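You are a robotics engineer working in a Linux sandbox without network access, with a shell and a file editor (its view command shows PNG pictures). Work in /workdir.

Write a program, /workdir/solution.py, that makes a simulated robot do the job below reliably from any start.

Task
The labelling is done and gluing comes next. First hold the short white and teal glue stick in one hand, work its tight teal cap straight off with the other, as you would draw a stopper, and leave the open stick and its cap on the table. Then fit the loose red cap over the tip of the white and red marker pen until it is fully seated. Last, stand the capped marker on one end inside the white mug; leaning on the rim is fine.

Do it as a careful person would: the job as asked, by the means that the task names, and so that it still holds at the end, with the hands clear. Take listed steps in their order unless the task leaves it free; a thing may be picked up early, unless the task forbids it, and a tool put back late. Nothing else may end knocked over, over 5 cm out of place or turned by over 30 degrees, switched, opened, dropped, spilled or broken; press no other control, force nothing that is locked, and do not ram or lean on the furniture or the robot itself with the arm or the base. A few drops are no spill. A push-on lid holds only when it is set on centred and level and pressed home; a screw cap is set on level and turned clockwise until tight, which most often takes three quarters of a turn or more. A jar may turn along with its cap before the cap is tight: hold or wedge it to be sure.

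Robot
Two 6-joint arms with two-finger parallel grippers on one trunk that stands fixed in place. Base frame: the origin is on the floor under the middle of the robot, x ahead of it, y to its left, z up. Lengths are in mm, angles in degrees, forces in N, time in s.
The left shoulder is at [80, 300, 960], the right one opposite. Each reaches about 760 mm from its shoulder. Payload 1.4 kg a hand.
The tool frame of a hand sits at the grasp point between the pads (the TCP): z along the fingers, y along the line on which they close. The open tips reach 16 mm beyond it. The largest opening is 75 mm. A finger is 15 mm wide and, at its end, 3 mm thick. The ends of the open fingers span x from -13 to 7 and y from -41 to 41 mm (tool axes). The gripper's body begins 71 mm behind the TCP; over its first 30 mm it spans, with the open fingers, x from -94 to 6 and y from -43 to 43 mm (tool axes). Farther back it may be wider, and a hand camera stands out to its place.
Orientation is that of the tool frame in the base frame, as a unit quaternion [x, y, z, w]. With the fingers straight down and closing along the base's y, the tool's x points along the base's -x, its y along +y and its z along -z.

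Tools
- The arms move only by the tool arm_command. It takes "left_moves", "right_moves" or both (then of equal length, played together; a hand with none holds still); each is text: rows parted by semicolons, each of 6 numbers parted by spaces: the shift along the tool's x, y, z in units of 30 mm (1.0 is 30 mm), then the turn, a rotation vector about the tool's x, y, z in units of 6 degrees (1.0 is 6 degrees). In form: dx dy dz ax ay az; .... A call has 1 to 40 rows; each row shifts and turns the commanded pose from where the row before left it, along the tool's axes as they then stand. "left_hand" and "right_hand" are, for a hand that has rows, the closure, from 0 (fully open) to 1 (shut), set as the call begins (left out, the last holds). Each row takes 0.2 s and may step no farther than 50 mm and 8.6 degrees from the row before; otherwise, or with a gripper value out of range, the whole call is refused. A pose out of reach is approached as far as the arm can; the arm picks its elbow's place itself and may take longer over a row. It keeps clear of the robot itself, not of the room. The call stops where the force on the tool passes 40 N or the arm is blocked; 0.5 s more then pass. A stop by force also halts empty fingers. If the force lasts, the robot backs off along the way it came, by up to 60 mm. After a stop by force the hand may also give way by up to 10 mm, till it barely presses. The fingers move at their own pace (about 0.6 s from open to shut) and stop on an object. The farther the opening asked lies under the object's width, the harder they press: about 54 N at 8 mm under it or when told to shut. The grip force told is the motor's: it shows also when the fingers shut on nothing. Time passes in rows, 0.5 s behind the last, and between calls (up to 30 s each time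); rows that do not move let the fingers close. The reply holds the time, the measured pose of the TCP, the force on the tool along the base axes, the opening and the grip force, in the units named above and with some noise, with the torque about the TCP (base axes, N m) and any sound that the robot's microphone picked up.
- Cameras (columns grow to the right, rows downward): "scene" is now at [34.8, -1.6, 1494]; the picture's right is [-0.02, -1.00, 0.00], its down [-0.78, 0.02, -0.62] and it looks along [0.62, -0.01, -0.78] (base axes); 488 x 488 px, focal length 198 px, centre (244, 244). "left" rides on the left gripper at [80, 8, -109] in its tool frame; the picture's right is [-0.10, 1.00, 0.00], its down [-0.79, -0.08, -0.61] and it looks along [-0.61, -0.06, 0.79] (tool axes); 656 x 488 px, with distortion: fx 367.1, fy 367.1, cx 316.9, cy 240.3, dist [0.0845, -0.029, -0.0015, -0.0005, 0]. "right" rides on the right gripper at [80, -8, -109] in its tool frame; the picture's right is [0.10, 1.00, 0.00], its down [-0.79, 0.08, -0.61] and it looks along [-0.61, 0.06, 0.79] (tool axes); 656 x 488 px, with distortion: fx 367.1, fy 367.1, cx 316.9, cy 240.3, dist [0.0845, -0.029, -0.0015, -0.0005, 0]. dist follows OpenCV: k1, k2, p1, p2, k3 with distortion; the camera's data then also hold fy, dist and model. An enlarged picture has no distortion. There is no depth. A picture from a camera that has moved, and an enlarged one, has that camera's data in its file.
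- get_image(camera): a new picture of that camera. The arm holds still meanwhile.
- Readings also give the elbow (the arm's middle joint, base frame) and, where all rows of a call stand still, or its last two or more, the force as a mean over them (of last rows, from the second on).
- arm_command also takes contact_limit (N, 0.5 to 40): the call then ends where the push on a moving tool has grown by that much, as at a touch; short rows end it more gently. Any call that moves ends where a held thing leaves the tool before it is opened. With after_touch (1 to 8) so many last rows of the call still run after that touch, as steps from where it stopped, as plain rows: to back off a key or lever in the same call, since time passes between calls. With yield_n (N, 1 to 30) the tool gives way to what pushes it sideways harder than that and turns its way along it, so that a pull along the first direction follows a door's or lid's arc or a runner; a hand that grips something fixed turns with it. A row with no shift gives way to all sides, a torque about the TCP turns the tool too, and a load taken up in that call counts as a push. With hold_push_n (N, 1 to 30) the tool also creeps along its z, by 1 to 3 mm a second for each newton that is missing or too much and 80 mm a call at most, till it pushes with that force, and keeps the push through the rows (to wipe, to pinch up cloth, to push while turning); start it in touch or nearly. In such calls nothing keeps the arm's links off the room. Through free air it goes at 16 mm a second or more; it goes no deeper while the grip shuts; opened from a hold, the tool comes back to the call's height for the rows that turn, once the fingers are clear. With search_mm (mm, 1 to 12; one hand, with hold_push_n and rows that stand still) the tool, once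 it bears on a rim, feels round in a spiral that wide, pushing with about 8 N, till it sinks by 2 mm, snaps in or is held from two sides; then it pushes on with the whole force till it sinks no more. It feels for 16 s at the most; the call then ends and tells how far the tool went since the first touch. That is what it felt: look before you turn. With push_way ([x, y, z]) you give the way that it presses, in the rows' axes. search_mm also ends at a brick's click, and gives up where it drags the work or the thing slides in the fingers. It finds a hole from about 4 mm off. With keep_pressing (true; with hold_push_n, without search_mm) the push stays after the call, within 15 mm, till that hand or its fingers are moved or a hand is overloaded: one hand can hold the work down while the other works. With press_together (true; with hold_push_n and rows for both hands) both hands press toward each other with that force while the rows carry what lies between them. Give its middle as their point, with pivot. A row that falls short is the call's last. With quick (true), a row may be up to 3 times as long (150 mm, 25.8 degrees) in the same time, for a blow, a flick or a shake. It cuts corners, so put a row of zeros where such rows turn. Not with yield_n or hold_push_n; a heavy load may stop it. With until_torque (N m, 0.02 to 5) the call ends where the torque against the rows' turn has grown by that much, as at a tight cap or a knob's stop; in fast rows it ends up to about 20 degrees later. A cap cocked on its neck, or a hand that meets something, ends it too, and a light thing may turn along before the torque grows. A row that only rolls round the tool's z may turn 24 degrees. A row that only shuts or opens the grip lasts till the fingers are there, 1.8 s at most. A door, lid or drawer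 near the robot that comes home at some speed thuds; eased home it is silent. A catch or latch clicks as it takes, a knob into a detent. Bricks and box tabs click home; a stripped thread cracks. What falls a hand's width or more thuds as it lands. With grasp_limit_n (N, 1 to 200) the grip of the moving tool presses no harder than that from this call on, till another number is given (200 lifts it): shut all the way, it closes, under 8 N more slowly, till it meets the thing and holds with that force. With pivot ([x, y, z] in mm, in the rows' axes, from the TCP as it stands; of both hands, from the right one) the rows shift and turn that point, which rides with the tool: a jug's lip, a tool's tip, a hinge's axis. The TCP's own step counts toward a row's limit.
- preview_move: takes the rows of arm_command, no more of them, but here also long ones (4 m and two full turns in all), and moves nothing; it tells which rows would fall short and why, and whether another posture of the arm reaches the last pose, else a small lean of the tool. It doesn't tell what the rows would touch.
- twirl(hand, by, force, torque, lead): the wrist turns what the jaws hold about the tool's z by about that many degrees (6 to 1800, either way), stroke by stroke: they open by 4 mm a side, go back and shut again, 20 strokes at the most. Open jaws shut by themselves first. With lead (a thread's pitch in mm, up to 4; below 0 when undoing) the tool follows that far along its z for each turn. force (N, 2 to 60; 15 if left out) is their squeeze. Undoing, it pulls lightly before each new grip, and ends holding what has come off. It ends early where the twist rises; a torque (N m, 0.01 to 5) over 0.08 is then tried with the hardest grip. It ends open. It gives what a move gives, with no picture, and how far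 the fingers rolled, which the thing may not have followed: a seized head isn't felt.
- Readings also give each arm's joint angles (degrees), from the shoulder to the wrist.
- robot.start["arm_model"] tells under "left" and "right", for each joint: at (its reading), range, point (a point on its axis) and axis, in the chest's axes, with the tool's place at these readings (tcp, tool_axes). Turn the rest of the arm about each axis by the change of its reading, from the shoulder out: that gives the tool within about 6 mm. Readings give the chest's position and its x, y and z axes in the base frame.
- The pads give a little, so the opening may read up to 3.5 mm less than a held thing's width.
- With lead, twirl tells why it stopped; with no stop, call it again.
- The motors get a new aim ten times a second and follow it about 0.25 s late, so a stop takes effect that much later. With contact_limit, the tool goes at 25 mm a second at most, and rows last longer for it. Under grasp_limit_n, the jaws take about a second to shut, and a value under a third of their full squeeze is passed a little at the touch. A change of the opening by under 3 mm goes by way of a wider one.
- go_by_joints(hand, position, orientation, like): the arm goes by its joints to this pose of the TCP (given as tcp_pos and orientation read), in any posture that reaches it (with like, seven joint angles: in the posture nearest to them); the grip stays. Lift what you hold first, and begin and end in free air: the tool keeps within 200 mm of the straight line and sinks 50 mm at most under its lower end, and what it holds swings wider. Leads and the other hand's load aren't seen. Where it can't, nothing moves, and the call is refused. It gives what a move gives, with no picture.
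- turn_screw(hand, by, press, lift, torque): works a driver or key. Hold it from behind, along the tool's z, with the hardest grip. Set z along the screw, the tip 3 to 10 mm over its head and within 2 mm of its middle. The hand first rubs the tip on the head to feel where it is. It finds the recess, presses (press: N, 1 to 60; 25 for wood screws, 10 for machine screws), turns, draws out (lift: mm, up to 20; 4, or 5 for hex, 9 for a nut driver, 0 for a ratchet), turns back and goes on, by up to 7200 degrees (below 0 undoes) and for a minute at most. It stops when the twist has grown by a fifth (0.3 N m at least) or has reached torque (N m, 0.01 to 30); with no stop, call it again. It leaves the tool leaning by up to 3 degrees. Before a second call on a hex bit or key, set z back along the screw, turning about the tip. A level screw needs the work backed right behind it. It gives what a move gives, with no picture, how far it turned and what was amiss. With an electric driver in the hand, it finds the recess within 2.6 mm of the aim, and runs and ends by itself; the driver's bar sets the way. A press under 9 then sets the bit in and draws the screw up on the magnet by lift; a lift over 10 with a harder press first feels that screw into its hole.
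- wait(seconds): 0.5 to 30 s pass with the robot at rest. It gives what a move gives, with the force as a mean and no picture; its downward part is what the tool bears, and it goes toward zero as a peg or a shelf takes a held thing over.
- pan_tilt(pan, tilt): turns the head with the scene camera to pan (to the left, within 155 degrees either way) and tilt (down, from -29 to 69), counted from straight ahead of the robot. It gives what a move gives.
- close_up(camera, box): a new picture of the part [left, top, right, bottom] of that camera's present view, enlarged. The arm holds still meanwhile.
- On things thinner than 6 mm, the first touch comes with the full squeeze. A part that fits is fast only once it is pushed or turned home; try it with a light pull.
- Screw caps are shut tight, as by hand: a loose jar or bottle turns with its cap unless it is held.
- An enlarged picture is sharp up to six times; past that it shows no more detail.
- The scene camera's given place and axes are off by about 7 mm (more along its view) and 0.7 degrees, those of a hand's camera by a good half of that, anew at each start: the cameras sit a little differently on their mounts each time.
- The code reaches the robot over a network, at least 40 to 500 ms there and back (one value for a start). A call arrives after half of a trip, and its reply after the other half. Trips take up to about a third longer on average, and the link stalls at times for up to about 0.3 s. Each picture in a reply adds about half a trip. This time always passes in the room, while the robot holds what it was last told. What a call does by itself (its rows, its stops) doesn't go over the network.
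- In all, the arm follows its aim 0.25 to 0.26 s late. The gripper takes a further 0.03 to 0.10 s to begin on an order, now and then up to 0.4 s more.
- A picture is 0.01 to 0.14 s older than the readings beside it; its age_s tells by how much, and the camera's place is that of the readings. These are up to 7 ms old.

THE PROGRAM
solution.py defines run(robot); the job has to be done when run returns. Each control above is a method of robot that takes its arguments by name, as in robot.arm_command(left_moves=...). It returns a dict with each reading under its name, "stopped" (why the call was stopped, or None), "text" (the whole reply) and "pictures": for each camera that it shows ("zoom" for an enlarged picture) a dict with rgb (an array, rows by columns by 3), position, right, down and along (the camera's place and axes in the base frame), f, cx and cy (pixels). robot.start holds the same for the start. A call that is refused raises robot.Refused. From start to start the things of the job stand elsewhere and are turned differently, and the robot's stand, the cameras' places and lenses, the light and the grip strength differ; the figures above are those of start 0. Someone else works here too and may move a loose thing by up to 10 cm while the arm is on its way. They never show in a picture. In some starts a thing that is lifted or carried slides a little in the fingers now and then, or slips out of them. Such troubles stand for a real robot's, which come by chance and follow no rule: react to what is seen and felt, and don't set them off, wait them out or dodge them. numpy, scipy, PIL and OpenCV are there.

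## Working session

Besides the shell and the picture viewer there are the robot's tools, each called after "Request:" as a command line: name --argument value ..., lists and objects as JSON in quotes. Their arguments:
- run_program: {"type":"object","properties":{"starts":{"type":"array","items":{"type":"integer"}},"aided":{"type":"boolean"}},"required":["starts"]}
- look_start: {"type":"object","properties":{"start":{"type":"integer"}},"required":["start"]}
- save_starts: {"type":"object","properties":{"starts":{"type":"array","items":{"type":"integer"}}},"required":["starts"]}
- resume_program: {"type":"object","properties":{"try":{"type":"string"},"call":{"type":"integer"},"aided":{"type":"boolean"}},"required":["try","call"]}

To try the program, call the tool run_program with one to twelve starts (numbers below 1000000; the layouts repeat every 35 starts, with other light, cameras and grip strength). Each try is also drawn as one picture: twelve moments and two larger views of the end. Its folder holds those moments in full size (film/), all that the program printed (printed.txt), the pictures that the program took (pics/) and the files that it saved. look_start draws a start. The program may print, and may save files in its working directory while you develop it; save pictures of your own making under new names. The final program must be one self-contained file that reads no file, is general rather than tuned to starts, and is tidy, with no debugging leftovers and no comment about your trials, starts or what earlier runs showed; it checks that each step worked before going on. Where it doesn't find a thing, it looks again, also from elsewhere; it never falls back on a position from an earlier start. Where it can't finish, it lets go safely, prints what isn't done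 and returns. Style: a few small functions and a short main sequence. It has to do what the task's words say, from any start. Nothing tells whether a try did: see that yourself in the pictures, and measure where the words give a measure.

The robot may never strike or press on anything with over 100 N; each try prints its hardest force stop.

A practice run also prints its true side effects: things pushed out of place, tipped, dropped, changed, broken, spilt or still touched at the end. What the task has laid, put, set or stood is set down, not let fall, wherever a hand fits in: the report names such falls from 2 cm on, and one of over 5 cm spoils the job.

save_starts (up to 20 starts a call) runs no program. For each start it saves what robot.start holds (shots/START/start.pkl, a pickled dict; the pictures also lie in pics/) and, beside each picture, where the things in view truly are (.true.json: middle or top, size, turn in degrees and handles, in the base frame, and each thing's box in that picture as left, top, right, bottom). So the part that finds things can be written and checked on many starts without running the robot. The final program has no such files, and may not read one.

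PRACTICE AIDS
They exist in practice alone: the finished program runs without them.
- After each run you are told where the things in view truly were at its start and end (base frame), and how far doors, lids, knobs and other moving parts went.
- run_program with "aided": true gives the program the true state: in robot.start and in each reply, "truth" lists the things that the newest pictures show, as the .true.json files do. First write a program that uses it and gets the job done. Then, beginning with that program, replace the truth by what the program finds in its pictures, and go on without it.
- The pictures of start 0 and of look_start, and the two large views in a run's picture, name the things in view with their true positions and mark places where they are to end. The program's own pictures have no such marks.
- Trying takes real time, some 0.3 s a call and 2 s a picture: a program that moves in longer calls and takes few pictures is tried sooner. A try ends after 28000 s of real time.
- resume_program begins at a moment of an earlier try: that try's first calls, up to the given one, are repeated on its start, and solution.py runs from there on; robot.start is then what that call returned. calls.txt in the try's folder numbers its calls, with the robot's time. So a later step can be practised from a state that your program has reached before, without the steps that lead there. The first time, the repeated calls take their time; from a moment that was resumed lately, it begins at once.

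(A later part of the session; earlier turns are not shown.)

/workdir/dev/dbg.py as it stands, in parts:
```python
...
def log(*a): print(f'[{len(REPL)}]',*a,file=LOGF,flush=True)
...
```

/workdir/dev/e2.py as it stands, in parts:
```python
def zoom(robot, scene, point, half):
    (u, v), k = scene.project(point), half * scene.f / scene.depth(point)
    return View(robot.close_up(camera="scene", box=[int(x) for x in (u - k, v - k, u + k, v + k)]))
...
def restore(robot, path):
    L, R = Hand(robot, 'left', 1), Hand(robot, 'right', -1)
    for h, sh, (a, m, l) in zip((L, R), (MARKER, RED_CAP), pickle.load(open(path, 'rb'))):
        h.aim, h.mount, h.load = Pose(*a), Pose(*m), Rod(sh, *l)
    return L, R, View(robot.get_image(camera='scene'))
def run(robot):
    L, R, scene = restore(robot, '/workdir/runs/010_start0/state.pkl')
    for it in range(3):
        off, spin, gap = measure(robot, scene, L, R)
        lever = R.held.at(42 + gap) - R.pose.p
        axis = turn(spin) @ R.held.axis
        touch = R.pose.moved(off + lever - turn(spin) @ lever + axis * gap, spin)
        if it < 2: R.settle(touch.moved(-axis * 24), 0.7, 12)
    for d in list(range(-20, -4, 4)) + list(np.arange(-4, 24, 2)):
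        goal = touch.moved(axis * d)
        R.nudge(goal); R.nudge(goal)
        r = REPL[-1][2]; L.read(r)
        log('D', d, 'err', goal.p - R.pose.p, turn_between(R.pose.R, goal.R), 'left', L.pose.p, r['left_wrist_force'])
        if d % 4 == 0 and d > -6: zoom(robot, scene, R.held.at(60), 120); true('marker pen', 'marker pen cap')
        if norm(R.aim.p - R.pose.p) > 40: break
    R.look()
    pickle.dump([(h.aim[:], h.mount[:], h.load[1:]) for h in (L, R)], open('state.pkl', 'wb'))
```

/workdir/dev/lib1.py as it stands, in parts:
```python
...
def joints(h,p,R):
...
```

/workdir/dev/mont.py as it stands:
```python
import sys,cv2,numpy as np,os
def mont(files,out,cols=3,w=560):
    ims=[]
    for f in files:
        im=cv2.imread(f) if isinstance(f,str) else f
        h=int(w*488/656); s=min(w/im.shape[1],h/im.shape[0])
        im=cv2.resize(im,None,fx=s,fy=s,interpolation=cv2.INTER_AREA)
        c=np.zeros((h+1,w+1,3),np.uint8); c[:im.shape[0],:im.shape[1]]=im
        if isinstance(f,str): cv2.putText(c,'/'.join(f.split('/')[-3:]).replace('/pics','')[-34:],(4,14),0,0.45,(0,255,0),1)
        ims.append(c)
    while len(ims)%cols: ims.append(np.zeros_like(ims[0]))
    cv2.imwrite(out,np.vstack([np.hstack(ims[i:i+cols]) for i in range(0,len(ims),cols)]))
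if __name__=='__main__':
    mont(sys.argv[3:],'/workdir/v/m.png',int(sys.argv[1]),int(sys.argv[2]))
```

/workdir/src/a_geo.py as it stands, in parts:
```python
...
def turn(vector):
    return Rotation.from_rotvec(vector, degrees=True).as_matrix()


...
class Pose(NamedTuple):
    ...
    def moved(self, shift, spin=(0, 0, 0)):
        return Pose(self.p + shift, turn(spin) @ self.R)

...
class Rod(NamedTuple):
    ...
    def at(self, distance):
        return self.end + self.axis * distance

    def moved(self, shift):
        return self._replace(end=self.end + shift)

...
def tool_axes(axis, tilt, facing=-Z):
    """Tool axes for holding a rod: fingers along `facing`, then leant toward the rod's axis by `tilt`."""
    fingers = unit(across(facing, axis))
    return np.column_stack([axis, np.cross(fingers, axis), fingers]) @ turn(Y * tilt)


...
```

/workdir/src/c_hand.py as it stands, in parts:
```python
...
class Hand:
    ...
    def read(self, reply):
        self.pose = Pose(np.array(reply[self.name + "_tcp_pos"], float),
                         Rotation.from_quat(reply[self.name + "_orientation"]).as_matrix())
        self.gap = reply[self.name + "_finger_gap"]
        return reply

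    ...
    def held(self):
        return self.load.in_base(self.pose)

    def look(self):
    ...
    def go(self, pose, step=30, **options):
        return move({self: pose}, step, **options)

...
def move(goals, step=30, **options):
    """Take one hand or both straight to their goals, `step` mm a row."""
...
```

Request:
resume_program --try "010_start0" --call 48 --aided true

```text
start 0: the program ran to its end; ended at 97 s after 43 calls; force stops 0; side effects: marker is still touched; marker/cap is still touched; picture: runs/011_start0/film.png
truly, at the start (base frame, mm): glue stick middle [430.0, -141.0, 760.0], turned 0.0 degrees; marker pen middle [431.0, 3.0, 758.0], turned 0.0 degrees; mug middle [667.0, -6.0, 797.0], turned -126.0 degrees; rechargeable cell middle [579.0, 310.0, 760.0], turned -90.0 degrees; rechargeable cell middle [613.0, 310.0, 760.0], turned 90.0 degrees; left robot wheel middle [570.0, -594.0, 779.0], turned to -0.0 degrees (shut 0.0, open 360.0); cell tray middle [630.0, 310.0, 755.0], turned -90.0 degrees; glue stick cap middle [430.0, -174.0, 760.0], turned 0.0 degrees; rechargeable cell middle [647.0, 310.0, 760.0], turned -90.0 degrees; wheeled robot middle [590.0, -647.0, 814.0], turned -140.0 degrees
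truly, at the end (base frame, mm): marker pen middle [429.0, 60.0, 833.0], turned 1.0 degrees; mug middle [667.0, -6.0, 797.0], turned -126.0 degrees; marker pen cap middle [428.0, -13.0, 831.0], turned -178.0 degrees; glue stick cap middle [430.0, -174.0, 760.0], turned 0.0 degrees; obstacle block middle [610.0, -202.0, 795.0], turned 0.0 degrees; rechargeable cell middle [579.0, 310.0, 760.0], turned -90.0 degrees; rechargeable cell middle [613.0, 310.0, 760.0], turned 90.0 degrees; cell tray middle [630.0, 310.0, 755.0], turned -90.0 degrees; rechargeable cell middle [647.0, 310.0, 760.0], turned -90.0 degrees; rechargeable cell middle [681.0, 310.0, 760.0], turned 90.0 degrees; blue usb stick middle [748.0, -186.0, 754.0], turned -174.0 degrees; wire offcut middle [671.0, 400.0, 751.0], turned -70.0 degrees; red usb stick middle [808.0, -181.0, 754.0], turned -174.0 degrees; test button middle [801.0, 281.0, 768.0], slid to -0.0 (shut 0.0, open 2.0); wire offcut middle [731.0, 406.0, 751.0], turned -20.0 degrees; cell tester middle [819.0, 295.0, 764.0], turned -84.0 degrees
truly, parts that move: left robot wheel turns from 0 (shut) to 360 (open) degrees: -0 at the start, -0 to -0 on the way, -0 at the end; test button slides from 0 (shut) to 2 (open) mm: -0 at the start, -0 to -0 on the way, -0 at the end
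CRASH *options)
  File "solution.py", line 428, in move
    try: return _move(goals,step,**o)
                ~~~~~^^^^^^^^^^^^^^^^
  File "solution.py", line 364, in move
    raise Trouble(f"a move ended early ({reply['stopped'] or 'out of reach'})")
<run_path>.Trouble: a move ended early (out of reach)
```

```bash
cd /workdir && cat runs/011_start0*/trace.txt | cut -c1-170
```

```text
[6]    fit red cap share 0.66 OK end [426.26 -69.35 830.73] axis [-0.013, 1.0, -0.026]
[6]    fit marker share 0.87 OK end [426.52 129.   831.05] axis [-0.007, -1.0, -0.027]
[6]    fit red cap share 0.57 OK end [428.12 -82.12 840.64] axis [0.023, 0.999, 0.028]
[6]    fit marker share 0.99 OK end [426.23 119.38 836.26] axis [0.012, -1.0, -0.014]
[6] MEAS off [-2.85 -0.17 -7.6 ] ang [-1.28 -0.06 -1.95] gap 43.0
[6]       TRUE marker pen [429.0, 60.0, 834.0] yaw 1.0 tilt 90 [823.0, 845.0] @ 6
[6]       TRUE marker pen cap [432.0, -54.0, 839.0] yaw -174.0 tilt 93 [826.0, 851.0] @ 6
[7]  mv r nudge<settle at [426.5 -42.5 830.8] lead [2.45 1.47 3.16] [-0.2 -0.9  0.1] F [-0.6, -1.4, 0.4] gap 16.0 marg 5
[8]  mv r nudge<settle at [428.  -39.5 832.2] lead [ 0.11  0.84 -1.17] [-0.5 -0.3  0.3] F [-0.5, 0.1, 0.0] gap 16.0 marg 6
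[9]  mv r nudge<settle at [427.2 -39.6 831.5] lead [-1.44  0.31 -4.81] [-0.6  0.2  0.3] F [-2.9, -1.2, 0.7] gap 16.0 marg 6
[10]  mv r nudge<settle at [426.4 -39.6 829.6] lead [-2.19 -0.21 -6.55] [-0.8  0.6  0.3] F [-0.8, -0.2, 0.5] gap 16.0 marg 6
[11]  mv r nudge<settle at [423.7 -40.6 826.8] lead [-0.24  0.26 -5.48] [-0.8  0.1  0.2] F [-2.3, -0.1, 1.2] gap 16.0 marg 6
[12]  mv r nudge<settle at [425.6 -40.4 825.7] lead [-0.18  0.53 -3.32] [-0.7  0.2  0.1] F [0.5, 0.7, 0.9] gap 16.0 marg 6
[13]  mv r nudge<settle at [425.6 -40.  825.8] lead [-0.13  0.4  -1.26] [-0.6  0.3  0.1] F [1.0, -1.1, 0.2] gap 16.0 marg 6
[14]  mv r nudge<settle at [424.9 -40.4 826. ] lead [0.62 0.67 0.61] [-0.4  0.   0.1] F [0.0, 0.1, -0.6] gap 16.0 marg 6
[15]  mv r nudge<settle at [425.3 -40.2 826.3] lead [0.97 0.74 2.17] [-0.1 -0.3  0.1] F [6.3, -1.0, -2.4] gap 16.0 marg 6
[16]  mv r nudge<settle at [425.2 -40.3 826.2] lead [1.43 0.91 3.84] [ 0.2 -0.5  0.2] F [1.0, -1.1, -2.4] gap 16.0 marg 6
[17]  mv r nudge<settle at [424.9 -39.9 826.7] lead [2.18 0.69 5.  ] [ 0.1 -0.4 -0. ] F [-0.2, -0.1, -1.8] gap 16.0 marg 6
[18]  mv r nudge<settle at [425.5 -40.2 827.6] lead [2.33 0.76 5.26] [ 0.1 -0.4 -0.2] F [-2.2, 0.5, -2.8] gap 16.0 marg 6
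[21]    fit red cap share 0.72 OK end [425.02 -51.22 826.59] axis [-0.039, 0.997, -0.074]
[21]    fit marker share 0.89 OK end [425.19 130.74 831.42] axis [-0.004, -1.0, -0.017]
[21]    fit red cap share 0.58 OK end [428.34 -65.44 832.68] axis [-0.008, 1.0, -0.01]
[21]    fit marker share 0.61 OK end [425.91 119.29 835.48] axis [0.019, -1.0, -0.021]
[21] MEAS off [-0.38  0.09  2.13] ang [0.1  0.03 0.52] gap 25.8
[21]       TRUE marker pen [429.0, 60.0, 834.0] yaw 1.0 tilt 90 [823.0, 844.0] @ 21
[21]       TRUE marker pen cap [430.0, -37.0, 831.0] yaw -177.0 tilt 91 [820.0, 843.0] @ 21
[22]  mv r nudge<settle at [426.1 -39.6 828.7] lead [1.18 1.99 5.71] [ 0.4 -0.4 -0.1] F [-0.5, -0.6, -1.0] gap 16.0 marg 6
[23]  mv r nudge<settle at [426.  -37.8 828.9] lead [0.22 1.53 6.07] [ 0.7 -0.3 -0.1] F [3.7, -0.9, -0.1] gap 16.0 marg 6
[24]  mv r nudge<settle at [425.3 -38.  829.9] lead [-0.03  1.27  5.42] [ 0.7 -0.3  0.1] F [4.3, 0.2, -1.3] gap 16.0 marg 6
[25]  mv r nudge<settle at [425.4 -38.3 829.8] lead [-0.39  1.3   4.87] [ 0.7 -0.4  0.2] F [4.5, -0.5, -1.1] gap 16.0 marg 6
[28]    fit red cap share 0.78 OK end [424.97 -48.98 828.75] axis [-0.036, 0.998, -0.052]
[28]    fit marker share 0.89 OK end [425.57 130.84 832.37] axis [-0.007, -1.0, -0.029]
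[28]    fit red cap share 0.57 OK end [428.26 -63.78 833.11] axis [0.005, 1.0, 0.015]
[28]    fit marker share 0.63 OK end [425.23 119.27 836.13] axis [0.02, -1.0, -0.022]
[28] MEAS off [-0.38 -0.07 -1.47] ang [-0.39 -0.07 -1.32] gap 24.2
[28]       TRUE marker pen [429.0, 60.0, 834.0] yaw 1.0 tilt 91 [823.0, 844.0] @ 28
[28]       TRUE marker pen cap [430.0, -35.0, 834.0] yaw -176.0 tilt 92 [822.0, 846.0] @ 28
[29]  mv r nudge at [422.6 -35.4 829.4] lead [2.19 2.61 4.8 ] [-0.1 -0.7  0.2] F [-0.2, -0.7, -2.8] gap 16.0 marg 5
[30]  mv r nudge at [424.4 -33.9 829.6] lead [2.87 2.42 4.53] [-0.4 -1.   0.3] F [-1.0, -1.1, -1.3] gap 16.0 marg 4
[30] D -20 err [ 0.68 -0.19 -0.27] [-0.39 -0.29  0.1 ] left [429.9 100.4 840.9] [0.9, 0.2, 1.2]
[31]  mv r nudge at [426.8 -28.5 830.5] lead [0.95 0.82 3.11] [-0.5 -0.6  0. ] F [5.5, 0.0, -2.1] gap 16.0 marg 4
[32]  mv r nudge at [425.1 -29.4 828.7] lead [0.73 0.11 3.48] [-0.3 -0.5 -0. ] F [4.4, -1.0, -2.1] gap 16.0 marg 3
[32] D -16 err [-0.22 -0.7   0.38] [ 0.17  0.09 -0.06] left [429.9 100.4 840.9] [0.6, 0.1, -0.2]
[33]  mv r nudge at [424.6 -26.7 827.8] lead [0.81 0.69 4.51] [-0.1 -0.3  0.1] F [4.5, -0.3, -1.7] gap 16.0 marg 3
[34]  mv r nudge at [424.3 -26.7 828.1] lead [1.18 1.28 5.24] [ 0.  -0.2  0.1] F [1.4, -0.2, -0.4] gap 16.0 marg 3
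[34] D -12 err [0.38 0.58 0.73] [0.09 0.11 0.07] left [430.1 100.5 840.4] [1.5, -0.9, 0.5]
[35]  mv r nudge at [423.3 -23.1 828.1] lead [2.36 2.25 5.71] [ 0.3 -0.5  0.2] F [2.0, -0.3, -1.8] gap 16.0 marg 2
[36]  mv r nudge at [424.3 -22.9 829. ] lead [2.54 3.01 5.28] [ 0.5 -0.7  0.1] F [-1.0, -0.9, -2.2] gap 16.0 marg 2
[36] D -8 err [ 0.18  0.77 -0.43] [ 0.25 -0.2  -0.04] left [430.1 100.5 840.4] [0.5, 0.4, -0.1]
[37]  mv r nudge at [426.3 -17.6 829.5] lead [0.53 2.47 4.11] [0.2 0.2 0.2] F [2.2, -0.8, -0.8] gap 16.0 marg 1
[38]  mv r nudge at [424.9 -17.4 832.2] lead [-0.09  1.73  0.23] [ 0.1  0.1 -0. ] F [1.6, -0.6, -0.3] gap 16.0 marg 1
[38] D -4 err [-0.62 -0.74 -3.88] [-0.18 -0.07 -0.22] left [430.1 100.5 840.4] [-0.1, 0.2, 0.4]
[39]       TRUE marker pen [429.0, 60.0, 833.0] yaw 1.0 tilt 91 [823.0, 844.0] @ 39
[39]       TRUE marker pen cap [430.0, -15.0, 836.0] yaw -177.0 tilt 91 [824.0, 847.0] @ 39
[40]  mv r nudge at [426.1 -16.  831.7] lead [-2.01  1.58 -3.27] [-0.2  0.6 -0.2] F [3.3, -0.1, -0.6] gap 16.0 marg -0
[41]  mv r nudge at [424.8 -16.3 829.4] lead [-2.63  1.73 -4.47] [-0.5  1.1 -0.5] F [0.1, -0.4, 0.7] gap 16.0 marg -1
[41] D -2 err [-0.62  0.15 -1.2 ] [-0.29  0.49 -0.2 ] left [430.  100.5 840.4] [0.3, -0.3, 0.1]
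[42]  mv r nudge at [422.8 -15.8 827. ] lead [-1.35  3.37 -3.4 ] [-0.4  0.6 -0.6] F [-4.0, -0.3, 1.1] gap 16.0 marg -2
[43]    EXTRA {'right hand out of reach, approached as far as the arm can': 'row 1 (row 1: joint 6 at its end (1 is at the shoulder); short by 4.0 mm and 1.0 degrees)'}
[43]  mv r nudge at [422.8 -15.7 827. ] lead [-0.07  4.92 -2.33] [-0.2  0.  -0.8] F [-3.5, -0.1, 1.6] gap 16.0 marg -2
[43] Traceback (most recent call last):
  File "solution.py", line 447, in run
    try: _run(Spy(robot))
         ~~~~^^^^^^^^^^^^
  File "solution.py", line 398, in run
    R.nudge(goal); R.nudge(goal)
                   ~~~~~~~^^^^^^
  File "solution.py", line 340, in nudge
    return self.go(self.aim.moved(pose.p - self.pose.p, turn_between(self.pose.R, pose.R)), step, **options)
           ~~~~~~~^^^^^^^^^^^^^^^^^^^^^^^^^^^^^^^^^^^^^^^^^^^^^^^^^^^^^^^^^^^^^^^^^^^^^^^^^^^^^^^^^^^^^^^^^^
  File "solution.py", line 336, in go
    return move({self: pose}, step, **options)
  File "solution.py", line 428, in move
    try: return _move(goals,step,**o)
                ~~~~~^^^^^^^^^^^^^^^^
  File "solution.py", line 364, in move
    raise Trouble(f"a move ended early ({reply['stopped'] or 'out of reach'})")
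<run_path>.Trouble: a move ended early (out of reach)

[43] real 125 s
```

```bash
cd /workdir && cat > dev/k1.py <<'EOF'
exec(open('dev/lib1.py').read()); exec(open('src/a_geo.py').read())
np.set_printoptions(precision=0)
for x in (380,440,500):
  for yaw in (0,-15):
    u=turn(Z*yaw)@Y
    for roll in (-90,-70,0,15,30):
        print(x,'yaw',yaw,'roll',roll,*[f't{t} '+str(joints('right',np.array([x,-50,840]),tool_axes(u,t,turn(u*roll)@-Z))[3:]) for t in (30,45,60)],'L',joints('left',np.array([x,-50,840])+u*110,tool_axes(-u,30,turn(u*roll)@-Z))[3:])
EOF
python3 dev/k1.py
```

```text
380 yaw 0 roll -90 t30 [-126.    3.   90.  186.] t45 [-121.  -22.   90.  200.] t60 [-112.  -43.   90.  228.] L [-128.    1.   90.  182.]
380 yaw 0 roll -70 t30 [-93.   0. 100. 162.] t45 [-94. -23.  98. 182.] t60 [-92. -44.  98. 216.] L [-94.  -1. 100. 157.]
380 yaw 0 roll 0 t30 [ 24. -28. 115. 318.] t45 [ 10. -42. 114. 297.] t60 [ -8. -57. 118. 281.] L [ 25. -28. 113. 316.]
380 yaw 0 roll 15 t30 [ 44. -33. 113. 365.] t45 [ 30. -47. 114. 336.] t60 [ 10. -61. 119. 309.] L [ 45. -33. 112. 363.]
380 yaw 0 roll 30 t30 [ 64. -38. 111. 409.] t45 [ 50. -51. 112. 376.] t60 [ 29. -64. 118. 339.] L [ 65. -37. 109. 407.]
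380 yaw -15 roll -90 t30 [-126.   29.   90.  187.] t45 [-126.    3.   90.  186.] t60 [-121.  -22.   90.  200.] L [-114.  -25.   90.  220.]
380 yaw -15 roll -70 t30 [-90.  25. 108. 160.] t45 [-101.    0.  105.  165.] t60 [-104.  -23.  103.  187.] L [-80. -25.  92. 203.]
380 yaw -15 roll 0 t30 [ 12. -23. 134. 281.] t45 [-11. -35. 135. 246.] t60 [-40. -47. 142. 221.] L [ 43. -30.  94. 385.]
380 yaw -15 roll 15 t30 [ 28. -32. 133. 320.] t45 [  5. -44. 137. 277.] t60 [-28. -54. 149. 239.] L [ 65. -31.  94. 434.]
380 yaw -15 roll 30 t30 [ 45. -41. 129. 360.] t45 [ 20. -52. 137. 310.] t60 [-17. -61. 155. 256.] L [ 88. -31.  93. 479.]
440 yaw 0 roll -90 t30 [-112.   -3.   90.  228.] t45 [-107.  -26.   90.  248.] t60 [-99. -46.  90. 279.] L [-113.   -5.   90.  225.]
440 yaw 0 roll -70 t30 [-81.  -5.  99. 212.] t45 [-81. -27.  97. 235.] t60 [-78. -47.  97. 270.] L [-81.  -7.  98. 208.]
440 yaw 0 roll 0 t30 [ 33. -28. 111. 375.] t45 [ 20. -43. 111. 357.] t60 [  5. -58. 114. 343.] L [ 33. -29. 110. 373.]
440 yaw 0 roll 15 t30 [ 55. -33. 110. 423.] t45 [ 41. -47. 110. 397.] t60 [ 24. -61. 115. 372.] L [ 55. -33. 109. 421.]
440 yaw 0 roll 30 t30 [ 78. -37. 108. 468.] t45 [ 63. -50. 108. 437.] t60 [ 44. -64. 114. 403.] L [ 78. -37. 106. 466.]
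440 yaw -15 roll -90 t30 [-113.   20.   90.  224.] t45 [-112.   -3.   90.  228.] t60 [-107.  -26.   90.  248.] L [-101.  -29.   90.  270.]
440 yaw -15 roll -70 t30 [-81.  17. 106. 205.] t45 [-88.  -6. 103. 213.] t60 [-90. -27. 102. 238.] L [-68. -29.  91. 259.]
440 yaw -15 roll 0 t30 [ 19. -24. 130. 337.] t45 [ -2. -37. 132. 304.] t60 [-27. -49. 139. 281.] L [ 54. -30.  91. 443.]
440 yaw -15 roll 15 t30 [ 37. -33. 129. 378.] t45 [ 15. -45. 133. 338.] t60 [-15. -55. 145. 300.] L [ 81. -30.  91. 493.]
440 yaw -15 roll 30 t30 [ 56. -41. 126. 419.] t45 [ 32. -52. 133. 372.] t60 [ -3. -62. 150. 319.] L [111. -30.  91. 538.]
500 yaw 0 roll -90 t30 [-99.  -8.  90. 276.] t45 [-94. -29.  90. 299.] t60 [-86. -48.  90. 332.] L [-100.  -10.   90.  273.]
500 yaw 0 roll -70 t30 [-70. -10.  97. 265.] t45 [-69. -30.  96. 290.] t60 [-66. -49.  96. 326.] L [-70. -11.  97. 262.]
500 yaw 0 roll 0 t30 [ 43. -29. 109. 433.] t45 [ 32. -44. 108. 417.] t60 [ 18. -58. 111. 405.] L [ 44. -29. 107. 431.]
500 yaw 0 roll 15 t30 [ 69. -33. 108. 482.] t45 [ 55. -47. 108. 458.] t60 [ 39. -61. 111. 435.] L [ 69. -33. 106. 480.]
500 yaw 0 roll 30 t30 [104. -36. 106. 527.] t45 [ 81. -50. 106. 497.] t60 [ 61. -64. 110. 465.] L [104. -36. 104. 526.]
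500 yaw -15 roll -90 t30 [-101.   14.   90.  268.] t45 [-99.  -8.  90. 276.] t60 [-94. -29.  90. 299.] L [-89. -31.  90. 323.]
500 yaw -15 roll -70 t30 [-72.  12. 104. 255.] t45 [-77. -10. 102. 266.] t60 [-78. -30. 102. 292.] L [-57. -31.  90. 316.]
500 yaw -15 roll 0 t30 [ 28. -25. 127. 394.] t45 [  8. -38. 129. 364.] t60 [-16. -50. 136. 341.] L [ 72. -30.  89. 502.]
500 yaw -15 roll 15 t30 [ 48. -33. 126. 437.] t45 [ 26. -45. 131. 398.] t60 [ -3. -56. 142. 361.] L [ 99. -30.  89. 551.]
500 yaw -15 roll 30 t30 [ 71. -40. 123. 479.] t45 [ 46. -52. 130. 433.] t60 [ 11. -63. 146. 382.] L [111. -30.  89. 596.]
```

```bash
cd /workdir && python3 - <<'EOF'
s=open('dev/e2.py').read()
s=s.replace("""    for it in range(3):
""","""    R.go(Pose(np.array([460, -150, 840.]), tool_axes(Y, 55, turn(Y * 15) @ -Z)))
    L.go(Pose(np.array([460, 10, 840.]), tool_axes(-Y, 30, turn(Y * -55) @ -Z)))
    for it in range(3):
""").replace("0.7, 12)","1.0, 6)")
open('dev/e2.py','w').write(s)
EOF
cat src/a_geo.py src/b_vis.py src/c_hand.py dev/e2.py dev/dbg.py > solution.py
```

```text
(no output)
```

Request:
resume_program --try "010_start0" --call 48 --aided true

```text
start 0: the program ran to its end; ended at 116 s after 66 calls; force stops 0; side effects: marker is still touched; marker/cap is still touched; picture: runs/012_start0/film.png
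truly, at the start (base frame, mm): glue stick middle [430.0, -141.0, 760.0], turned 0.0 degrees; marker pen middle [431.0, 3.0, 758.0], turned 0.0 degrees; mug middle [667.0, -6.0, 797.0], turned -126.0 degrees; rechargeable cell middle [579.0, 310.0, 760.0], turned -90.0 degrees; rechargeable cell middle [613.0, 310.0, 760.0], turned 90.0 degrees; left robot wheel middle [570.0, -594.0, 779.0], turned to -0.0 degrees (shut 0.0, open 360.0); cell tray middle [630.0, 310.0, 755.0], turned -90.0 degrees; glue stick cap middle [430.0, -174.0, 760.0], turned 0.0 degrees; rechargeable cell middle [647.0, 310.0, 760.0], turned -90.0 degrees; wheeled robot middle [590.0, -647.0, 814.0], turned -140.0 degrees
truly, at the end (base frame, mm): glue stick middle [430.0, -141.0, 760.0], turned 0.0 degrees; marker pen middle [463.0, -28.0, 843.0], turned 2.0 degrees; mug middle [667.0, -6.0, 797.0], turned -126.0 degrees; marker pen cap middle [464.0, -81.0, 842.0], turned -179.0 degrees; glue stick cap middle [430.0, -174.0, 760.0], turned 0.0 degrees; obstacle block middle [610.0, -202.0, 795.0], turned 0.0 degrees; blue usb stick middle [748.0, -186.0, 754.0], turned -174.0 degrees; rechargeable cell middle [613.0, 310.0, 760.0], turned 90.0 degrees; cell tray middle [630.0, 310.0, 755.0], turned -90.0 degrees; rechargeable cell middle [647.0, 310.0, 760.0], turned -90.0 degrees; red usb stick middle [808.0, -181.0, 754.0], turned -174.0 degrees; rechargeable cell middle [681.0, 310.0, 760.0], turned 90.0 degrees
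truly, parts that move: left robot wheel turns from 0 (shut) to 360 (open) degrees: -0 at the start, -0 to -0 on the way, -0 at the end
```

```bash
cd /workdir && cat $(ls -d runs/* | tail -1)/trace.txt | cut -c1-150 | grep -v "settle"
```

```text
[4]  mv r _run_code at [ 460.3 -148.5  843.1] lead [-0.3 -1.5 -3.1] [-0.4  0.3  0. ] F [-1.9, 1.6, 2.2] gap 16.0 marg 30
[5]  mv l _run_code at [461.9   9.7 844.1] lead [-1.9  0.3 -4.1] [ 0.3 -0.3 -0.1] F [1.2, 0.4, 2.8] gap 15.6 marg 12
[8]    fit red cap share 0.85 OK end [ 459.21 -158.25  838.17] axis [-0.003, 1.0, 0.012]
[8]    fit marker share 0.87 OK end [459.54  39.08 840.97] axis [0.016, -1.0, 0.003]
[8]    fit red cap share 0.63 OK end [ 460.61 -169.78  850.84] axis [0.031, 0.999, 0.044]
[8]    fit marker share 0.99 OK end [461.63  30.36 847.55] axis [0.012, -1.0, 0.025]
[8] MEAS off [ 1.   -0.01 -5.61] ang [-1.56 -0.02 -5.27] gap 41.9
[8]       TRUE marker pen [465.0, -30.0, 849.0] yaw 2.0 tilt 89 [835.0, 862.0] @ 8
[8]       TRUE marker pen cap [465.0, -142.0, 849.0] yaw -176.0 tilt 94 [836.0, 863.0] @ 8
[13]    fit red cap share 0.80 OK end [ 462.28 -141.49  839.15] axis [-0.025, 0.996, -0.085]
[13]    fit marker share 0.89 OK end [459.37  40.66 843.07] axis [0.016, -1.0, 0.007]
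[13]    fit red cap share 0.62 OK end [ 462.35 -154.37  851.29] axis [-0.003, 0.999, -0.044]
[13]    fit marker share 0.60 OK end [460.83  30.25 847.21] axis [0.021, -1.0, 0.019]
[13] MEAS off [-0.64  0.35  3.82] ang [-0.28  0.02  0.32] gap 25.9
[13]       TRUE marker pen [464.0, -30.0, 848.0] yaw 2.0 tilt 89 [835.0, 862.0] @ 13
[13]       TRUE marker pen cap [467.0, -127.0, 847.0] yaw 180.0 tilt 89 [834.0, 859.0] @ 13
[21]    fit red cap share 0.81 OK end [ 462.88 -138.74  843.28] axis [-0.034, 0.996, -0.088]
[21]    fit marker share 0.88 OK end [458.82  39.89 840.69] axis [0.018, -1.0, 0.019]
[21]    fit red cap share 0.62 OK end [ 464.41 -151.88  853.01] axis [-0.017, 0.999, -0.037]
[21]    fit marker share 0.61 OK end [460.24  30.18 847.01] axis [0.023, -1.0, 0.017]
[21] MEAS off [-0.93 -0.11 -0.85] ang [0.19 0.04 0.36] gap 23.6
[21]       TRUE marker pen [464.0, -30.0, 848.0] yaw 2.0 tilt 89 [835.0, 861.0] @ 21
[21]       TRUE marker pen cap [467.0, -124.0, 851.0] yaw -179.0 tilt 90 [839.0, 863.0] @ 21
[22]  mv r nudge at [ 462.4 -125.5  840.8] lead [-0.67  1.99  1.7 ] [0.4 0.2 0.1] F [0.2, -0.7, -0.2] gap 16.0 marg 25
[23]  mv r nudge at [ 461.7 -124.9  841.3] lead [-0.33  1.91  4.42] [0.7 0.2 0.2] F [0.6, -0.5, -1.8] gap 16.0 marg 26
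[23] D -20 err [ 0.34 -0.08  2.72] [0.26 0.01 0.18] left [460.9   9.5 843.2] [0.6, -0.6, 2.4]
[24]  mv r nudge at [ 460.2 -120.   844.5] lead [1.35 0.91 3.63] [ 0.5 -0.1 -0.1] F [0.5, -0.4, -0.5] gap 16.0 marg 25
[25]  mv r nudge at [ 462.5 -120.6  844.1] lead [0.72 0.52 3.24] [ 0.5 -0.  -0.2] F [1.7, -0.3, -0.5] gap 16.0 marg 25
[25] D -16 err [-0.62 -0.4  -0.39] [-0.07  0.07 -0.1 ] left [460.8   9.5 843. ] [1.7, -0.2, 2.8]
[26]  mv r nudge at [ 462.8 -118.8  843.1] lead [-0.36  2.3   3.53] [ 0.4  0.1 -0.2] F [3.5, -1.5, 0.0] gap 16.0 marg 24
[27]  mv r nudge at [ 461.2 -116.9  841.5] lead [0.15 2.19 5.42] [ 0.3 -0.3 -0.1] F [0.8, -0.4, -1.1] gap 16.0 marg 23
[27] D -12 err [ 0.51 -0.11  1.89] [-0.04 -0.36  0.05] left [460.7   9.5 842.9] [0.2, 0.3, 1.8]
[28]  mv r nudge at [ 461.  -113.2  841.6] lead [0.7  2.37 6.9 ] [ 0.4 -0.7 -0.2] F [4.1, -0.8, -2.1] gap 16.0 marg 23
[29]  mv r nudge at [ 461.9 -112.5  844.1] lead [0.35 1.84 5.87] [ 0.3 -0.6 -0.3] F [3.9, -2.1, -1.7] gap 16.0 marg 23
[29] D -8 err [-0.35 -0.53 -1.02] [-0.07  0.07 -0.1 ] left [460.6   9.5 842.9] [0.5, 0.9, 1.0]
[30]  mv r nudge at [ 460.8 -109.1  842.4] lead [0.94 1.89 6.23] [ 0.4 -0.5  0.1] F [4.3, -0.9, -1.1] gap 16.0 marg 22
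[31]  mv r nudge at [ 459.9 -109.   843.9] lead [2.42 1.85 5.1 ] [ 0.4 -0.7 -0. ] F [-1.9, -0.3, -0.7] gap 16.0 marg 22
[31] D -4 err [ 1.49 -0.04 -1.14] [ 0.01 -0.22 -0.07] left [460.5   9.5 842.9] [0.0, -0.4, 1.5]
[32]       TRUE marker pen [463.0, -30.0, 847.0] yaw 2.0 tilt 89 [834.0, 860.0] @ 32
[32]       TRUE marker pen cap [464.0, -105.0, 849.0] yaw -179.0 tilt 90 [837.0, 860.0] @ 32
[33]  mv r nudge at [ 462.4 -107.4  846.2] lead [1.33 2.2  1.5 ] [ 0.4 -0.4 -0.2] F [-1.6, -1.5, 0.4] gap 16.0 marg 22
[34]  mv r nudge at [ 463.4 -106.5  843.3] lead [-0.77  1.65  0.8 ] [0.3 0.4 0.1] F [1.6, -0.3, -1.1] gap 16.0 marg 21
[34] D -2 err [-2.1  -0.55 -0.7 ] [-0.1   0.73  0.22] left [460.4   9.5 842.8] [0.4, 0.5, 2.5]
[35]  mv r nudge at [ 460.8 -105.8  843.9] lead [-0.35  2.39 -0.66] [0.3 0.2 0. ] F [-3.4, -0.6, 0.6] gap 16.0 marg 21
[36]  mv r nudge at [ 460.3 -104.9  843.8] lead [ 0.58  2.23 -2.01] [ 0.2  0.1 -0. ] F [-2.6, 0.0, 0.3] gap 16.0 marg 21
[36] D 0 err [ 0.92 -0.16 -1.36] [-0.05 -0.14 -0.03] left [460.4   9.5 842.7] [1.1, -0.4, 2.1]
[37]       TRUE marker pen [463.0, -30.0, 847.0] yaw 2.0 tilt 89 [834.0, 860.0] @ 37
[37]       TRUE marker pen cap [464.0, -101.0, 848.0] yaw -178.0 tilt 90 [837.0, 860.0] @ 37
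[38]  mv r nudge at [ 461.8 -104.2  843.3] lead [-0.08  3.36 -3.02] [ 0.1  0.4 -0.1] F [-2.3, -0.3, 1.0] gap 16.0 marg 21
[39]  mv r nudge at [ 461.4 -101.1  843. ] lead [-0.34  1.39 -3.74] [ 0.   0.5 -0.2] F [-1.6, -1.0, 1.4] gap 16.0 marg 20
[39] D 2 err [-0.26 -1.97 -0.71] [-0.07  0.07 -0.1 ] left [460.6   9.8 842.5] [0.3, -0.5, 1.7]
[40]  mv r nudge at [ 461.3 -101.3  842.6] lead [-0.58  1.62 -4.21] [ 0.   0.5 -0.3] F [-3.3, 0.6, 2.0] gap 16.0 marg 20
[41]  mv r nudge at [ 462.  -100.5  841.4] lead [-1.53  1.04 -3.48] [-0.1  0.4  0.1] F [-0.1, -0.3, 1.4] gap 16.0 marg 20
[41] D 4 err [-0.94 -0.58  0.73] [-0.1  -0.1   0.45] left [460.8  10.2 841.8] [1.2, -0.1, 0.8]
[42]       TRUE marker pen [464.0, -29.0, 846.0] yaw 2.0 tilt 89 [833.0, 859.0] @ 42
[42]       TRUE marker pen cap [466.0, -97.0, 846.0] yaw -179.0 tilt 90 [834.0, 858.0] @ 42
[43]  mv r nudge at [ 460.8 -100.4  841.3] lead [-1.35  2.36 -2.81] [-0.3  0.2  0.4] F [-2.8, -0.7, 1.2] gap 16.0 marg 20
[44]  mv r nudge at [461.1 -98.7 841. ] lead [-1.47  1.98 -1.84] [-0.6  0.3  0.6] F [-1.3, -1.0, 0.7] gap 16.0 marg 20
[44] D 6 err [-0.12 -0.38  0.97] [-0.29  0.04  0.18] left [460.6  10.3 841.5] [-0.4, 0.4, 1.5]
[45]  mv r nudge at [461.  -97.4 841. ] lead [-1.58  2.28 -1.03] [-0.8  0.2  0.7] F [0.8, -1.1, -0.1] gap 16.0 marg 20
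[46]  mv r nudge at [460.7 -97.1 840.9] lead [-1.38  2.29 -0.11] [-1.   0.2  0.8] F [1.7, -1.1, -1.1] gap 16.0 marg 20
[46] D 8 err [0.19 0.01 0.91] [-0.22 -0.03  0.14] left [460.5  10.3 841.3] [-0.1, 0.1, 2.2]
[47]       TRUE marker pen [463.0, -29.0, 845.0] yaw 2.0 tilt 90 [833.0, 858.0] @ 47
[47]       TRUE marker pen cap [464.0, -93.0, 845.0] yaw -179.0 tilt 90 [834.0, 857.0] @ 47
[48]  mv r nudge at [460.3 -95.  841.6] lead [-0.87  2.19 -0.06] [-0.6  0.   0.4] F [-1.8, -0.5, -1.4] gap 16.0 marg 20
[49]  mv r nudge at [460.8 -94.8 841.3] lead [-0.86  1.89  0.3 ] [-0.4  0.1  0.2] F [2.9, -0.9, -0.9] gap 16.0 marg 19
[49] D 10 err [ 0.01 -0.3   0.35] [ 0.22  0.01 -0.18] left [460.2  10.2 841.1] [0.0, -0.8, 1.0]
[50]  mv r nudge at [460.9 -93.6 841. ] lead [-1.03  2.39  0.79] [-0.2  0.1  0. ] F [3.3, -1.6, 0.1] gap 16.0 marg 19
[51]  mv r nudge at [460.8 -93.1 841. ] lead [-1.1   2.38  1.29] [ 0.1 -0.1 -0.2] F [3.0, -0.7, -0.9] gap 16.0 marg 18
[51] D 12 err [-0.07 -0.01  0.5 ] [ 0.35 -0.15 -0.26] left [460.2  10.2 841. ] [0.1, 0.5, 1.1]
[52]       TRUE marker pen [463.0, -29.0, 845.0] yaw 2.0 tilt 90 [832.0, 858.0] @ 52
[52]       TRUE marker pen cap [464.0, -90.0, 845.0] yaw -179.0 tilt 89 [833.0, 857.0] @ 52
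[53]  mv r nudge at [460.8 -91.7 840.4] lead [-1.25  2.97  2.23] [-0.  -0.2 -0.1] F [4.6, -1.7, -0.1] gap 16.0 marg 18
[54]  mv r nudge at [460.5 -90.8 840.4] lead [-1.1   2.65  3.17] [-0.2 -0.   0.3] F [4.9, -0.9, -1.8] gap 16.0 marg 17
[54] D 14 err [ 0.15 -0.32  0.94] [-0.18  0.19  0.42] left [460.1  10.2 840.6] [0.2, -0.3, 2.1]
[55]  mv r nudge at [459.7 -90.4 840.6] lead [-0.23  3.93  3.75] [-0.3  0.   0.7] F [1.1, -0.2, -0.7] gap 16.0 marg 18
[56]  mv r nudge at [460.1 -88.8 842.9] lead [0.23 3.6  2.03] [-0.1 -0.   0.7] F [-1.3, -0.6, -2.1] gap 16.0 marg 18
[56] D 16 err [ 0.47 -0.32 -1.72] [ 0.24 -0.06 -0.03] left [460.2   9.5 842.1] [0.3, 0.5, 1.9]
[57]       TRUE marker pen [463.0, -30.0, 846.0] yaw 2.0 tilt 89 [833.0, 859.0] @ 57
[57]       TRUE marker pen cap [464.0, -85.0, 847.0] yaw -179.0 tilt 90 [835.0, 859.0] @ 57
[58]  mv r nudge at [460.4 -87.1 843.1] lead [ 0.32  3.57 -0.05] [ 0.1 -0.   0.5] F [-4.3, -1.5, -0.1] gap 16.0 marg 18
[59]  mv r nudge at [460.5 -86.9 842.8] lead [ 0.3   3.34 -1.82] [0.3 0.2 0.2] F [-3.9, -0.6, 1.5] gap 16.0 marg 18
[59] D 18 err [-0.02 -0.23 -1.78] [ 0.21  0.22 -0.25] left [460.2   9.4 842.3] [0.5, -0.3, 1.6]
[60]  mv r nudge at [461.9 -85.6 842.5] lead [-1.19  3.8  -3.46] [0.6 0.4 0.3] F [-1.1, -1.5, 0.9] gap 16.0 marg 17
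[61]  mv r nudge at [462.3 -84.9 841.8] lead [-3.09  3.57 -4.39] [0.6 0.9 0.3] F [-0.6, -0.3, 1.3] gap 16.0 marg 17
[61] D 20 err [-1.9  -0.24 -0.93] [ 0.05  0.48 -0.02] left [461.8  11.5 841.8] [-0.9, -0.4, 0.1]
[62]       TRUE marker pen [464.0, -29.0, 846.0] yaw 2.0 tilt 89 [833.0, 859.0] @ 62
[62]       TRUE marker pen cap [466.0, -82.0, 846.0] yaw -179.0 tilt 90 [834.0, 858.0] @ 62
[63]  mv r nudge at [461.5 -84.6 840.4] lead [-4.27  5.02 -4.08] [0.3 1.  0.4] F [0.1, -1.7, 1.2] gap 16.0 marg 17
[64]  mv r nudge at [460.4 -83.8 838.1] lead [-4.35  5.67 -1.47] [0.1 0.7 0.7] F [-1.4, -2.1, 1.5] gap 16.0 marg 16
[64] D 22 err [-0.08  0.65  2.61] [-0.19 -0.32  0.36] left [460.3  11.7 839.1] [0.0, 1.2, 1.2]
[66] real 127 s
```

```bash
cd /workdir && tail -2 runs/012_start0/calls.txt | cut -c1-60; python3 - <<'EOF'
s=open('dev/e2.py').read()
s=s[:s.index('def run(')]+'''def run(robot):
    L, R, scene = restore(robot, '/workdir/runs/012_start0/state.pkl')
    def dist():
        zoom(robot, scene, R.held.at(60), 90)
        log('DIST %.1f' % norm(np.subtract(TRUTH['marker pen']['centre'], TRUTH['marker pen cap']['centre'])), TRUTH['marker pen']['tilt'], TRUTH['marker pen cap']['tilt'])
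    for i in range(10):
        move({L: L.aim.moved(-Y * 4), R: R.aim.moved(Y * 4)}, 2); dist()
    R.look()
    move({L: L.aim.moved(Y * 40), R: R.aim.moved(-Y * 40)}, 4); dist(); R.look()
    for i in range(8):
        move({L: L.aim.moved(Y * 4), R: R.aim.moved(-Y * 4)}, 2); dist()
    R.look()
'''
open('dev/e3.py','w').write(s)
EOF
cat src/a_geo.py src/b_vis.py src/c_hand.py dev/e3.py dev/dbg.py > solution.py
```

```text
113 116.2 s wait
114 116.2 s get_image
```

Request:
resume_program --try "012_start0" --call 114 --aided true

```text
start 0: the program ran to its end; ended at 149 s after 47 calls; force stops 0; side effects: marker is still touched; marker/cap is still touched; picture: runs/013_start0/film.png
truly, at the start (base frame, mm): glue stick middle [430.0, -141.0, 760.0], turned 0.0 degrees; marker pen middle [431.0, 3.0, 758.0], turned 0.0 degrees; mug middle [667.0, -6.0, 797.0], turned -126.0 degrees; rechargeable cell middle [579.0, 310.0, 760.0], turned -90.0 degrees; rechargeable cell middle [613.0, 310.0, 760.0], turned 90.0 degrees; left robot wheel middle [570.0, -594.0, 779.0], turned to -0.0 degrees (shut 0.0, open 360.0); cell tray middle [630.0, 310.0, 755.0], turned -90.0 degrees; glue stick cap middle [430.0, -174.0, 760.0], turned 0.0 degrees; rechargeable cell middle [647.0, 310.0, 760.0], turned -90.0 degrees; wheeled robot middle [590.0, -647.0, 814.0], turned -140.0 degrees
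truly, at the end (base frame, mm): glue stick middle [430.0, -141.0, 760.0], turned 0.0 degrees; marker pen middle [466.0, -3.0, 844.0], turned 4.0 degrees; mug middle [667.0, -6.0, 797.0], turned -126.0 degrees; marker pen cap middle [461.0, -103.0, 848.0], turned -179.0 degrees; glue stick cap middle [430.0, -174.0, 760.0], turned 0.0 degrees; obstacle block middle [610.0, -202.0, 795.0], turned 0.0 degrees; blue usb stick middle [748.0, -186.0, 754.0], turned -174.0 degrees; rechargeable cell middle [579.0, 310.0, 760.0], turned -90.0 degrees; rechargeable cell middle [613.0, 310.0, 760.0], turned 90.0 degrees; cell tray middle [630.0, 310.0, 755.0], turned -90.0 degrees; rechargeable cell middle [647.0, 310.0, 760.0], turned -90.0 degrees; red usb stick middle [808.0, -181.0, 754.0], turned -174.0 degrees; rechargeable cell middle [681.0, 310.0, 760.0], turned 90.0 degrees
truly, parts that move: left robot wheel turns from 0 (shut) to 360 (open) degrees: -0 at the start, -0 to -0 on the way, -0 at the end
```

```bash
cd /workdir && r=$(ls -d runs/* | tail -1); cat $r/trace.txt | cut -c1-150 | sed 's/_run_code<_run_module_as_main//'; python3 dev/show.py $r 5 23 25 27 29 47
```

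```text
[4]  mv l  at [460.1  11.7 837.8] lead [-0.1 -5.7  2.2] [-0.7 -0.5 -0.7] F [-1.9, 3.9, 2.9] gap 15.6 marg 11
[4]  mv r  at [461.4 -82.1 837.2] lead [-5.35  7.97 -0.57] [0.3 0.7 1.1] F [2.9, -3.5, -0.8] gap 16.0 marg 15
[5] DIST 54.0 90 90
[6]  mv l  at [460.5  12.4 835.3] lead [ -0.5 -10.4   4.7] [-0.8 -0.7 -1.3] F [-3.3, 5.9, 2.6] gap 15.6 marg 11
[6]  mv r  at [462.7 -81.  835.4] lead [-6.65 10.87  1.23] [0.7 0.8 1.4] F [2.4, -5.0, 0.4] gap 16.0 marg 14
[7] DIST 53.0 90 89
[8]  mv l  at [461.8  12.4 835.1] lead [ -1.8 -14.4   4.9] [-1.1 -0.7 -1.7] F [-3.7, 6.8, 3.5] gap 15.6 marg 11
[8]  mv r  at [464.7 -80.3 834.2] lead [-8.65 14.17  2.43] [1.  1.  1.8] F [1.5, -6.1, -0.3] gap 16.0 marg 14
[9] DIST 53.0 90 89
[10]  mv l  at [463.3  11.6 833.1] lead [ -3.3 -17.6   6.9] [-1.6 -0.9 -2.4] F [-3.9, 7.9, 4.2] gap 15.6 marg 10
[10]  mv r  at [466.9 -80.  832.4] lead [-10.85  17.87   4.23] [1.7 1.  2.2] F [3.1, -6.2, -1.1] gap 16.0 marg 13
[11] DIST 53.0 91 88
[12]  mv l  at [464.4  11.2 831.1] lead [ -4.4 -21.2   8.9] [-1.8 -1.1 -3. ] F [-4.5, 9.4, 2.7] gap 15.6 marg 10
[12]  mv r  at [469.4 -79.3 830.5] lead [-13.35  21.17   6.13] [2.3 1.3 2.7] F [3.4, -8.5, -1.3] gap 16.0 marg 12
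[13] DIST 52.0 91 88
[14]  mv l  at [466.1  10.4 829.2] lead [ -6.1 -24.4  10.8] [-2.  -1.4 -3.5] F [-4.6, 11.7, 3.8] gap 15.6 marg 10
[14]  mv r  at [471.5 -79.6 828.5] lead [-15.45  25.47   8.13] [2.8 1.8 3. ] F [1.7, -9.7, -1.6] gap 16.0 marg 11
[15] DIST 53.1 91 87
[16]  mv l  at [467.   10.1 828. ] lead [ -7.  -28.1  12. ] [-2.4 -1.5 -4.2] F [-4.5, 11.9, 2.3] gap 15.6 marg 10
[16]  mv r  at [472.4 -78.9 827.7] lead [-16.35  28.77   8.93] [3.1 1.7 3.3] F [1.9, -10.7, -0.5] gap 16.0 marg 10
[17] DIST 53.0 91 87
[18]  mv l  at [469.   10.8 825.9] lead [ -9.  -32.8  14.1] [-3.1 -1.6 -5.3] F [-4.7, 12.7, 3.6] gap 15.6 marg 9
[18]  mv r  at [473.9 -77.4 826.6] lead [-17.85  31.27  10.03] [3.6 1.6 3.6] F [1.8, -10.9, -0.7] gap 16.0 marg 9
[19] DIST 52.1 91 86
[20]  mv l  at [471.   11.5 823.4] lead [-11.  -37.5  16.6] [-3.6 -1.9 -6.1] F [-4.8, 13.2, 4.4] gap 15.6 marg 9
[20]  mv r  at [474.8 -75.9 825.4] lead [-18.75  33.77  11.23] [4.  1.4 4. ] F [3.1, -11.6, -1.9] gap 16.0 marg 8
[21] DIST 52.0 90 86
[22]  mv l  at [472.8  12.4 820.2] lead [-12.8 -42.4  19.8] [-4.3 -2.  -7.2] F [-5.6, 13.9, 3.1] gap 15.6 marg 9
[22]  mv r  at [475.8 -74.3 823.9] lead [-19.75  36.17  12.73] [4.6 1.2 4.3] F [4.3, -12.6, -2.1] gap 16.0 marg 8
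[23] DIST 53.0 89 85
[26]    EXTRA {'heard': 'snap'}
[26]  mv l  at [461.2  16.8 826.8] lead [-1.2 -6.8 13.2] [-1.3 -2.1 -2.3] F [0.6, -2.8, -0.6] gap 15.6 marg 12
[26]  mv r  at [457.3 -80.1 830.8] lead [-1.25  1.97  5.83] [ 2.1 -0.8  1.3] F [-1.0, 2.8, -1.3] gap 16.0 marg 16
[27] DIST 52.0 87 88
[30]  mv l  at [460.1  16.3 828.9] lead [-0.1 -2.3 11.1] [-0.8 -1.7 -1.4] F [1.4, -4.4, -2.5] gap 15.6 marg 12
[30]  mv r  at [457.  -81.9 832.1] lead [-0.95 -0.23  4.53] [ 1.7 -0.7  1.2] F [-1.0, 2.3, -0.5] gap 16.0 marg 17
[31] DIST 52.0 88 88
[32]  mv l  at [458.   16.1 831.7] lead [2.  1.9 8.3] [-0.3 -1.6 -0.4] F [1.8, -5.6, -3.2] gap 15.6 marg 12
[32]  mv r  at [455.5 -82.9 833.9] lead [ 0.55 -3.23  2.73] [ 1.3 -0.9  0.8] F [-1.7, 3.5, -0.5] gap 16.0 marg 18
[33] DIST 52.0 88 89
[34]  mv l  at [456.9  16.  834.8] lead [3.1 6.  5.2] [ 0.1 -1.1  0.4] F [2.3, -4.8, -1.0] gap 15.6 marg 12
[34]  mv r  at [454.5 -83.8 836.1] lead [ 1.55 -6.33  0.53] [ 0.8 -0.8  0.4] F [0.7, 5.4, -0.8] gap 16.0 marg 19
[35] DIST 52.0 89 89
[36]  mv l  at [454.4  15.8 836.7] lead [ 5.6 10.2  3.3] [ 0.8 -0.9  1.3] F [2.4, -5.9, -2.8] gap 15.6 marg 13
[36]  mv r  at [453.  -85.1 837.4] lead [ 3.05 -9.03 -0.77] [ 0.4 -0.7 -0.1] F [-3.5, 4.7, -0.2] gap 16.0 marg 20
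[37] DIST 53.0 89 90
[38]  mv l  at [453.4  15.7 839.2] lead [ 6.6 14.3  0.8] [ 1.2 -0.6  2.2] F [0.7, -7.8, -2.6] gap 15.6 marg 13
[38]  mv r  at [452.  -85.9 838.7] lead [  4.05 -12.23  -2.07] [-0.1 -0.7 -0.2] F [-4.1, 7.1, 0.4] gap 16.0 marg 21
[39] DIST 52.0 89 90
[40]  mv l  at [452.4  15.8 842.2] lead [ 7.6 18.2 -2.2] [ 1.7 -0.1  3. ] F [1.6, -9.6, -3.8] gap 15.6 marg 13
[40]  mv r  at [451.6 -86.8 841.3] lead [  4.45 -15.33  -4.67] [-0.5 -0.5 -0.6] F [-3.3, 7.5, 0.4] gap 16.0 marg 21
[41] DIST 53.0 90 90
[42]  mv l  at [451.1  16.2 845.9] lead [ 8.9 21.8 -5.9] [2.  0.4 3.8] F [3.0, -10.8, -2.1] gap 15.6 marg 14
[42]  mv r  at [450.8 -87.  843.7] lead [  5.25 -19.13  -7.07] [-1.  -0.4 -1. ] F [-4.8, 9.4, 1.1] gap 16.0 marg 22
[43] DIST 53.0 90 91
[44]    EXTRA {'heard': 'pop'}
[44]  mv l  at [456.3  32.3 844.1] lead [ 3.7  9.7 -4.1] [1.9 0.2 2.3] F [2.5, -2.7, -3.9] gap 15.6 marg 14
[44]  mv r  at [ 457.7 -106.2  842.5] lead [-1.65 -3.93 -5.87] [-0.6  0.2  0.5] F [-4.3, -0.3, 1.3] gap 16.0 marg 23
[45] DIST 97.1 92 90
[47] real 82 s
```

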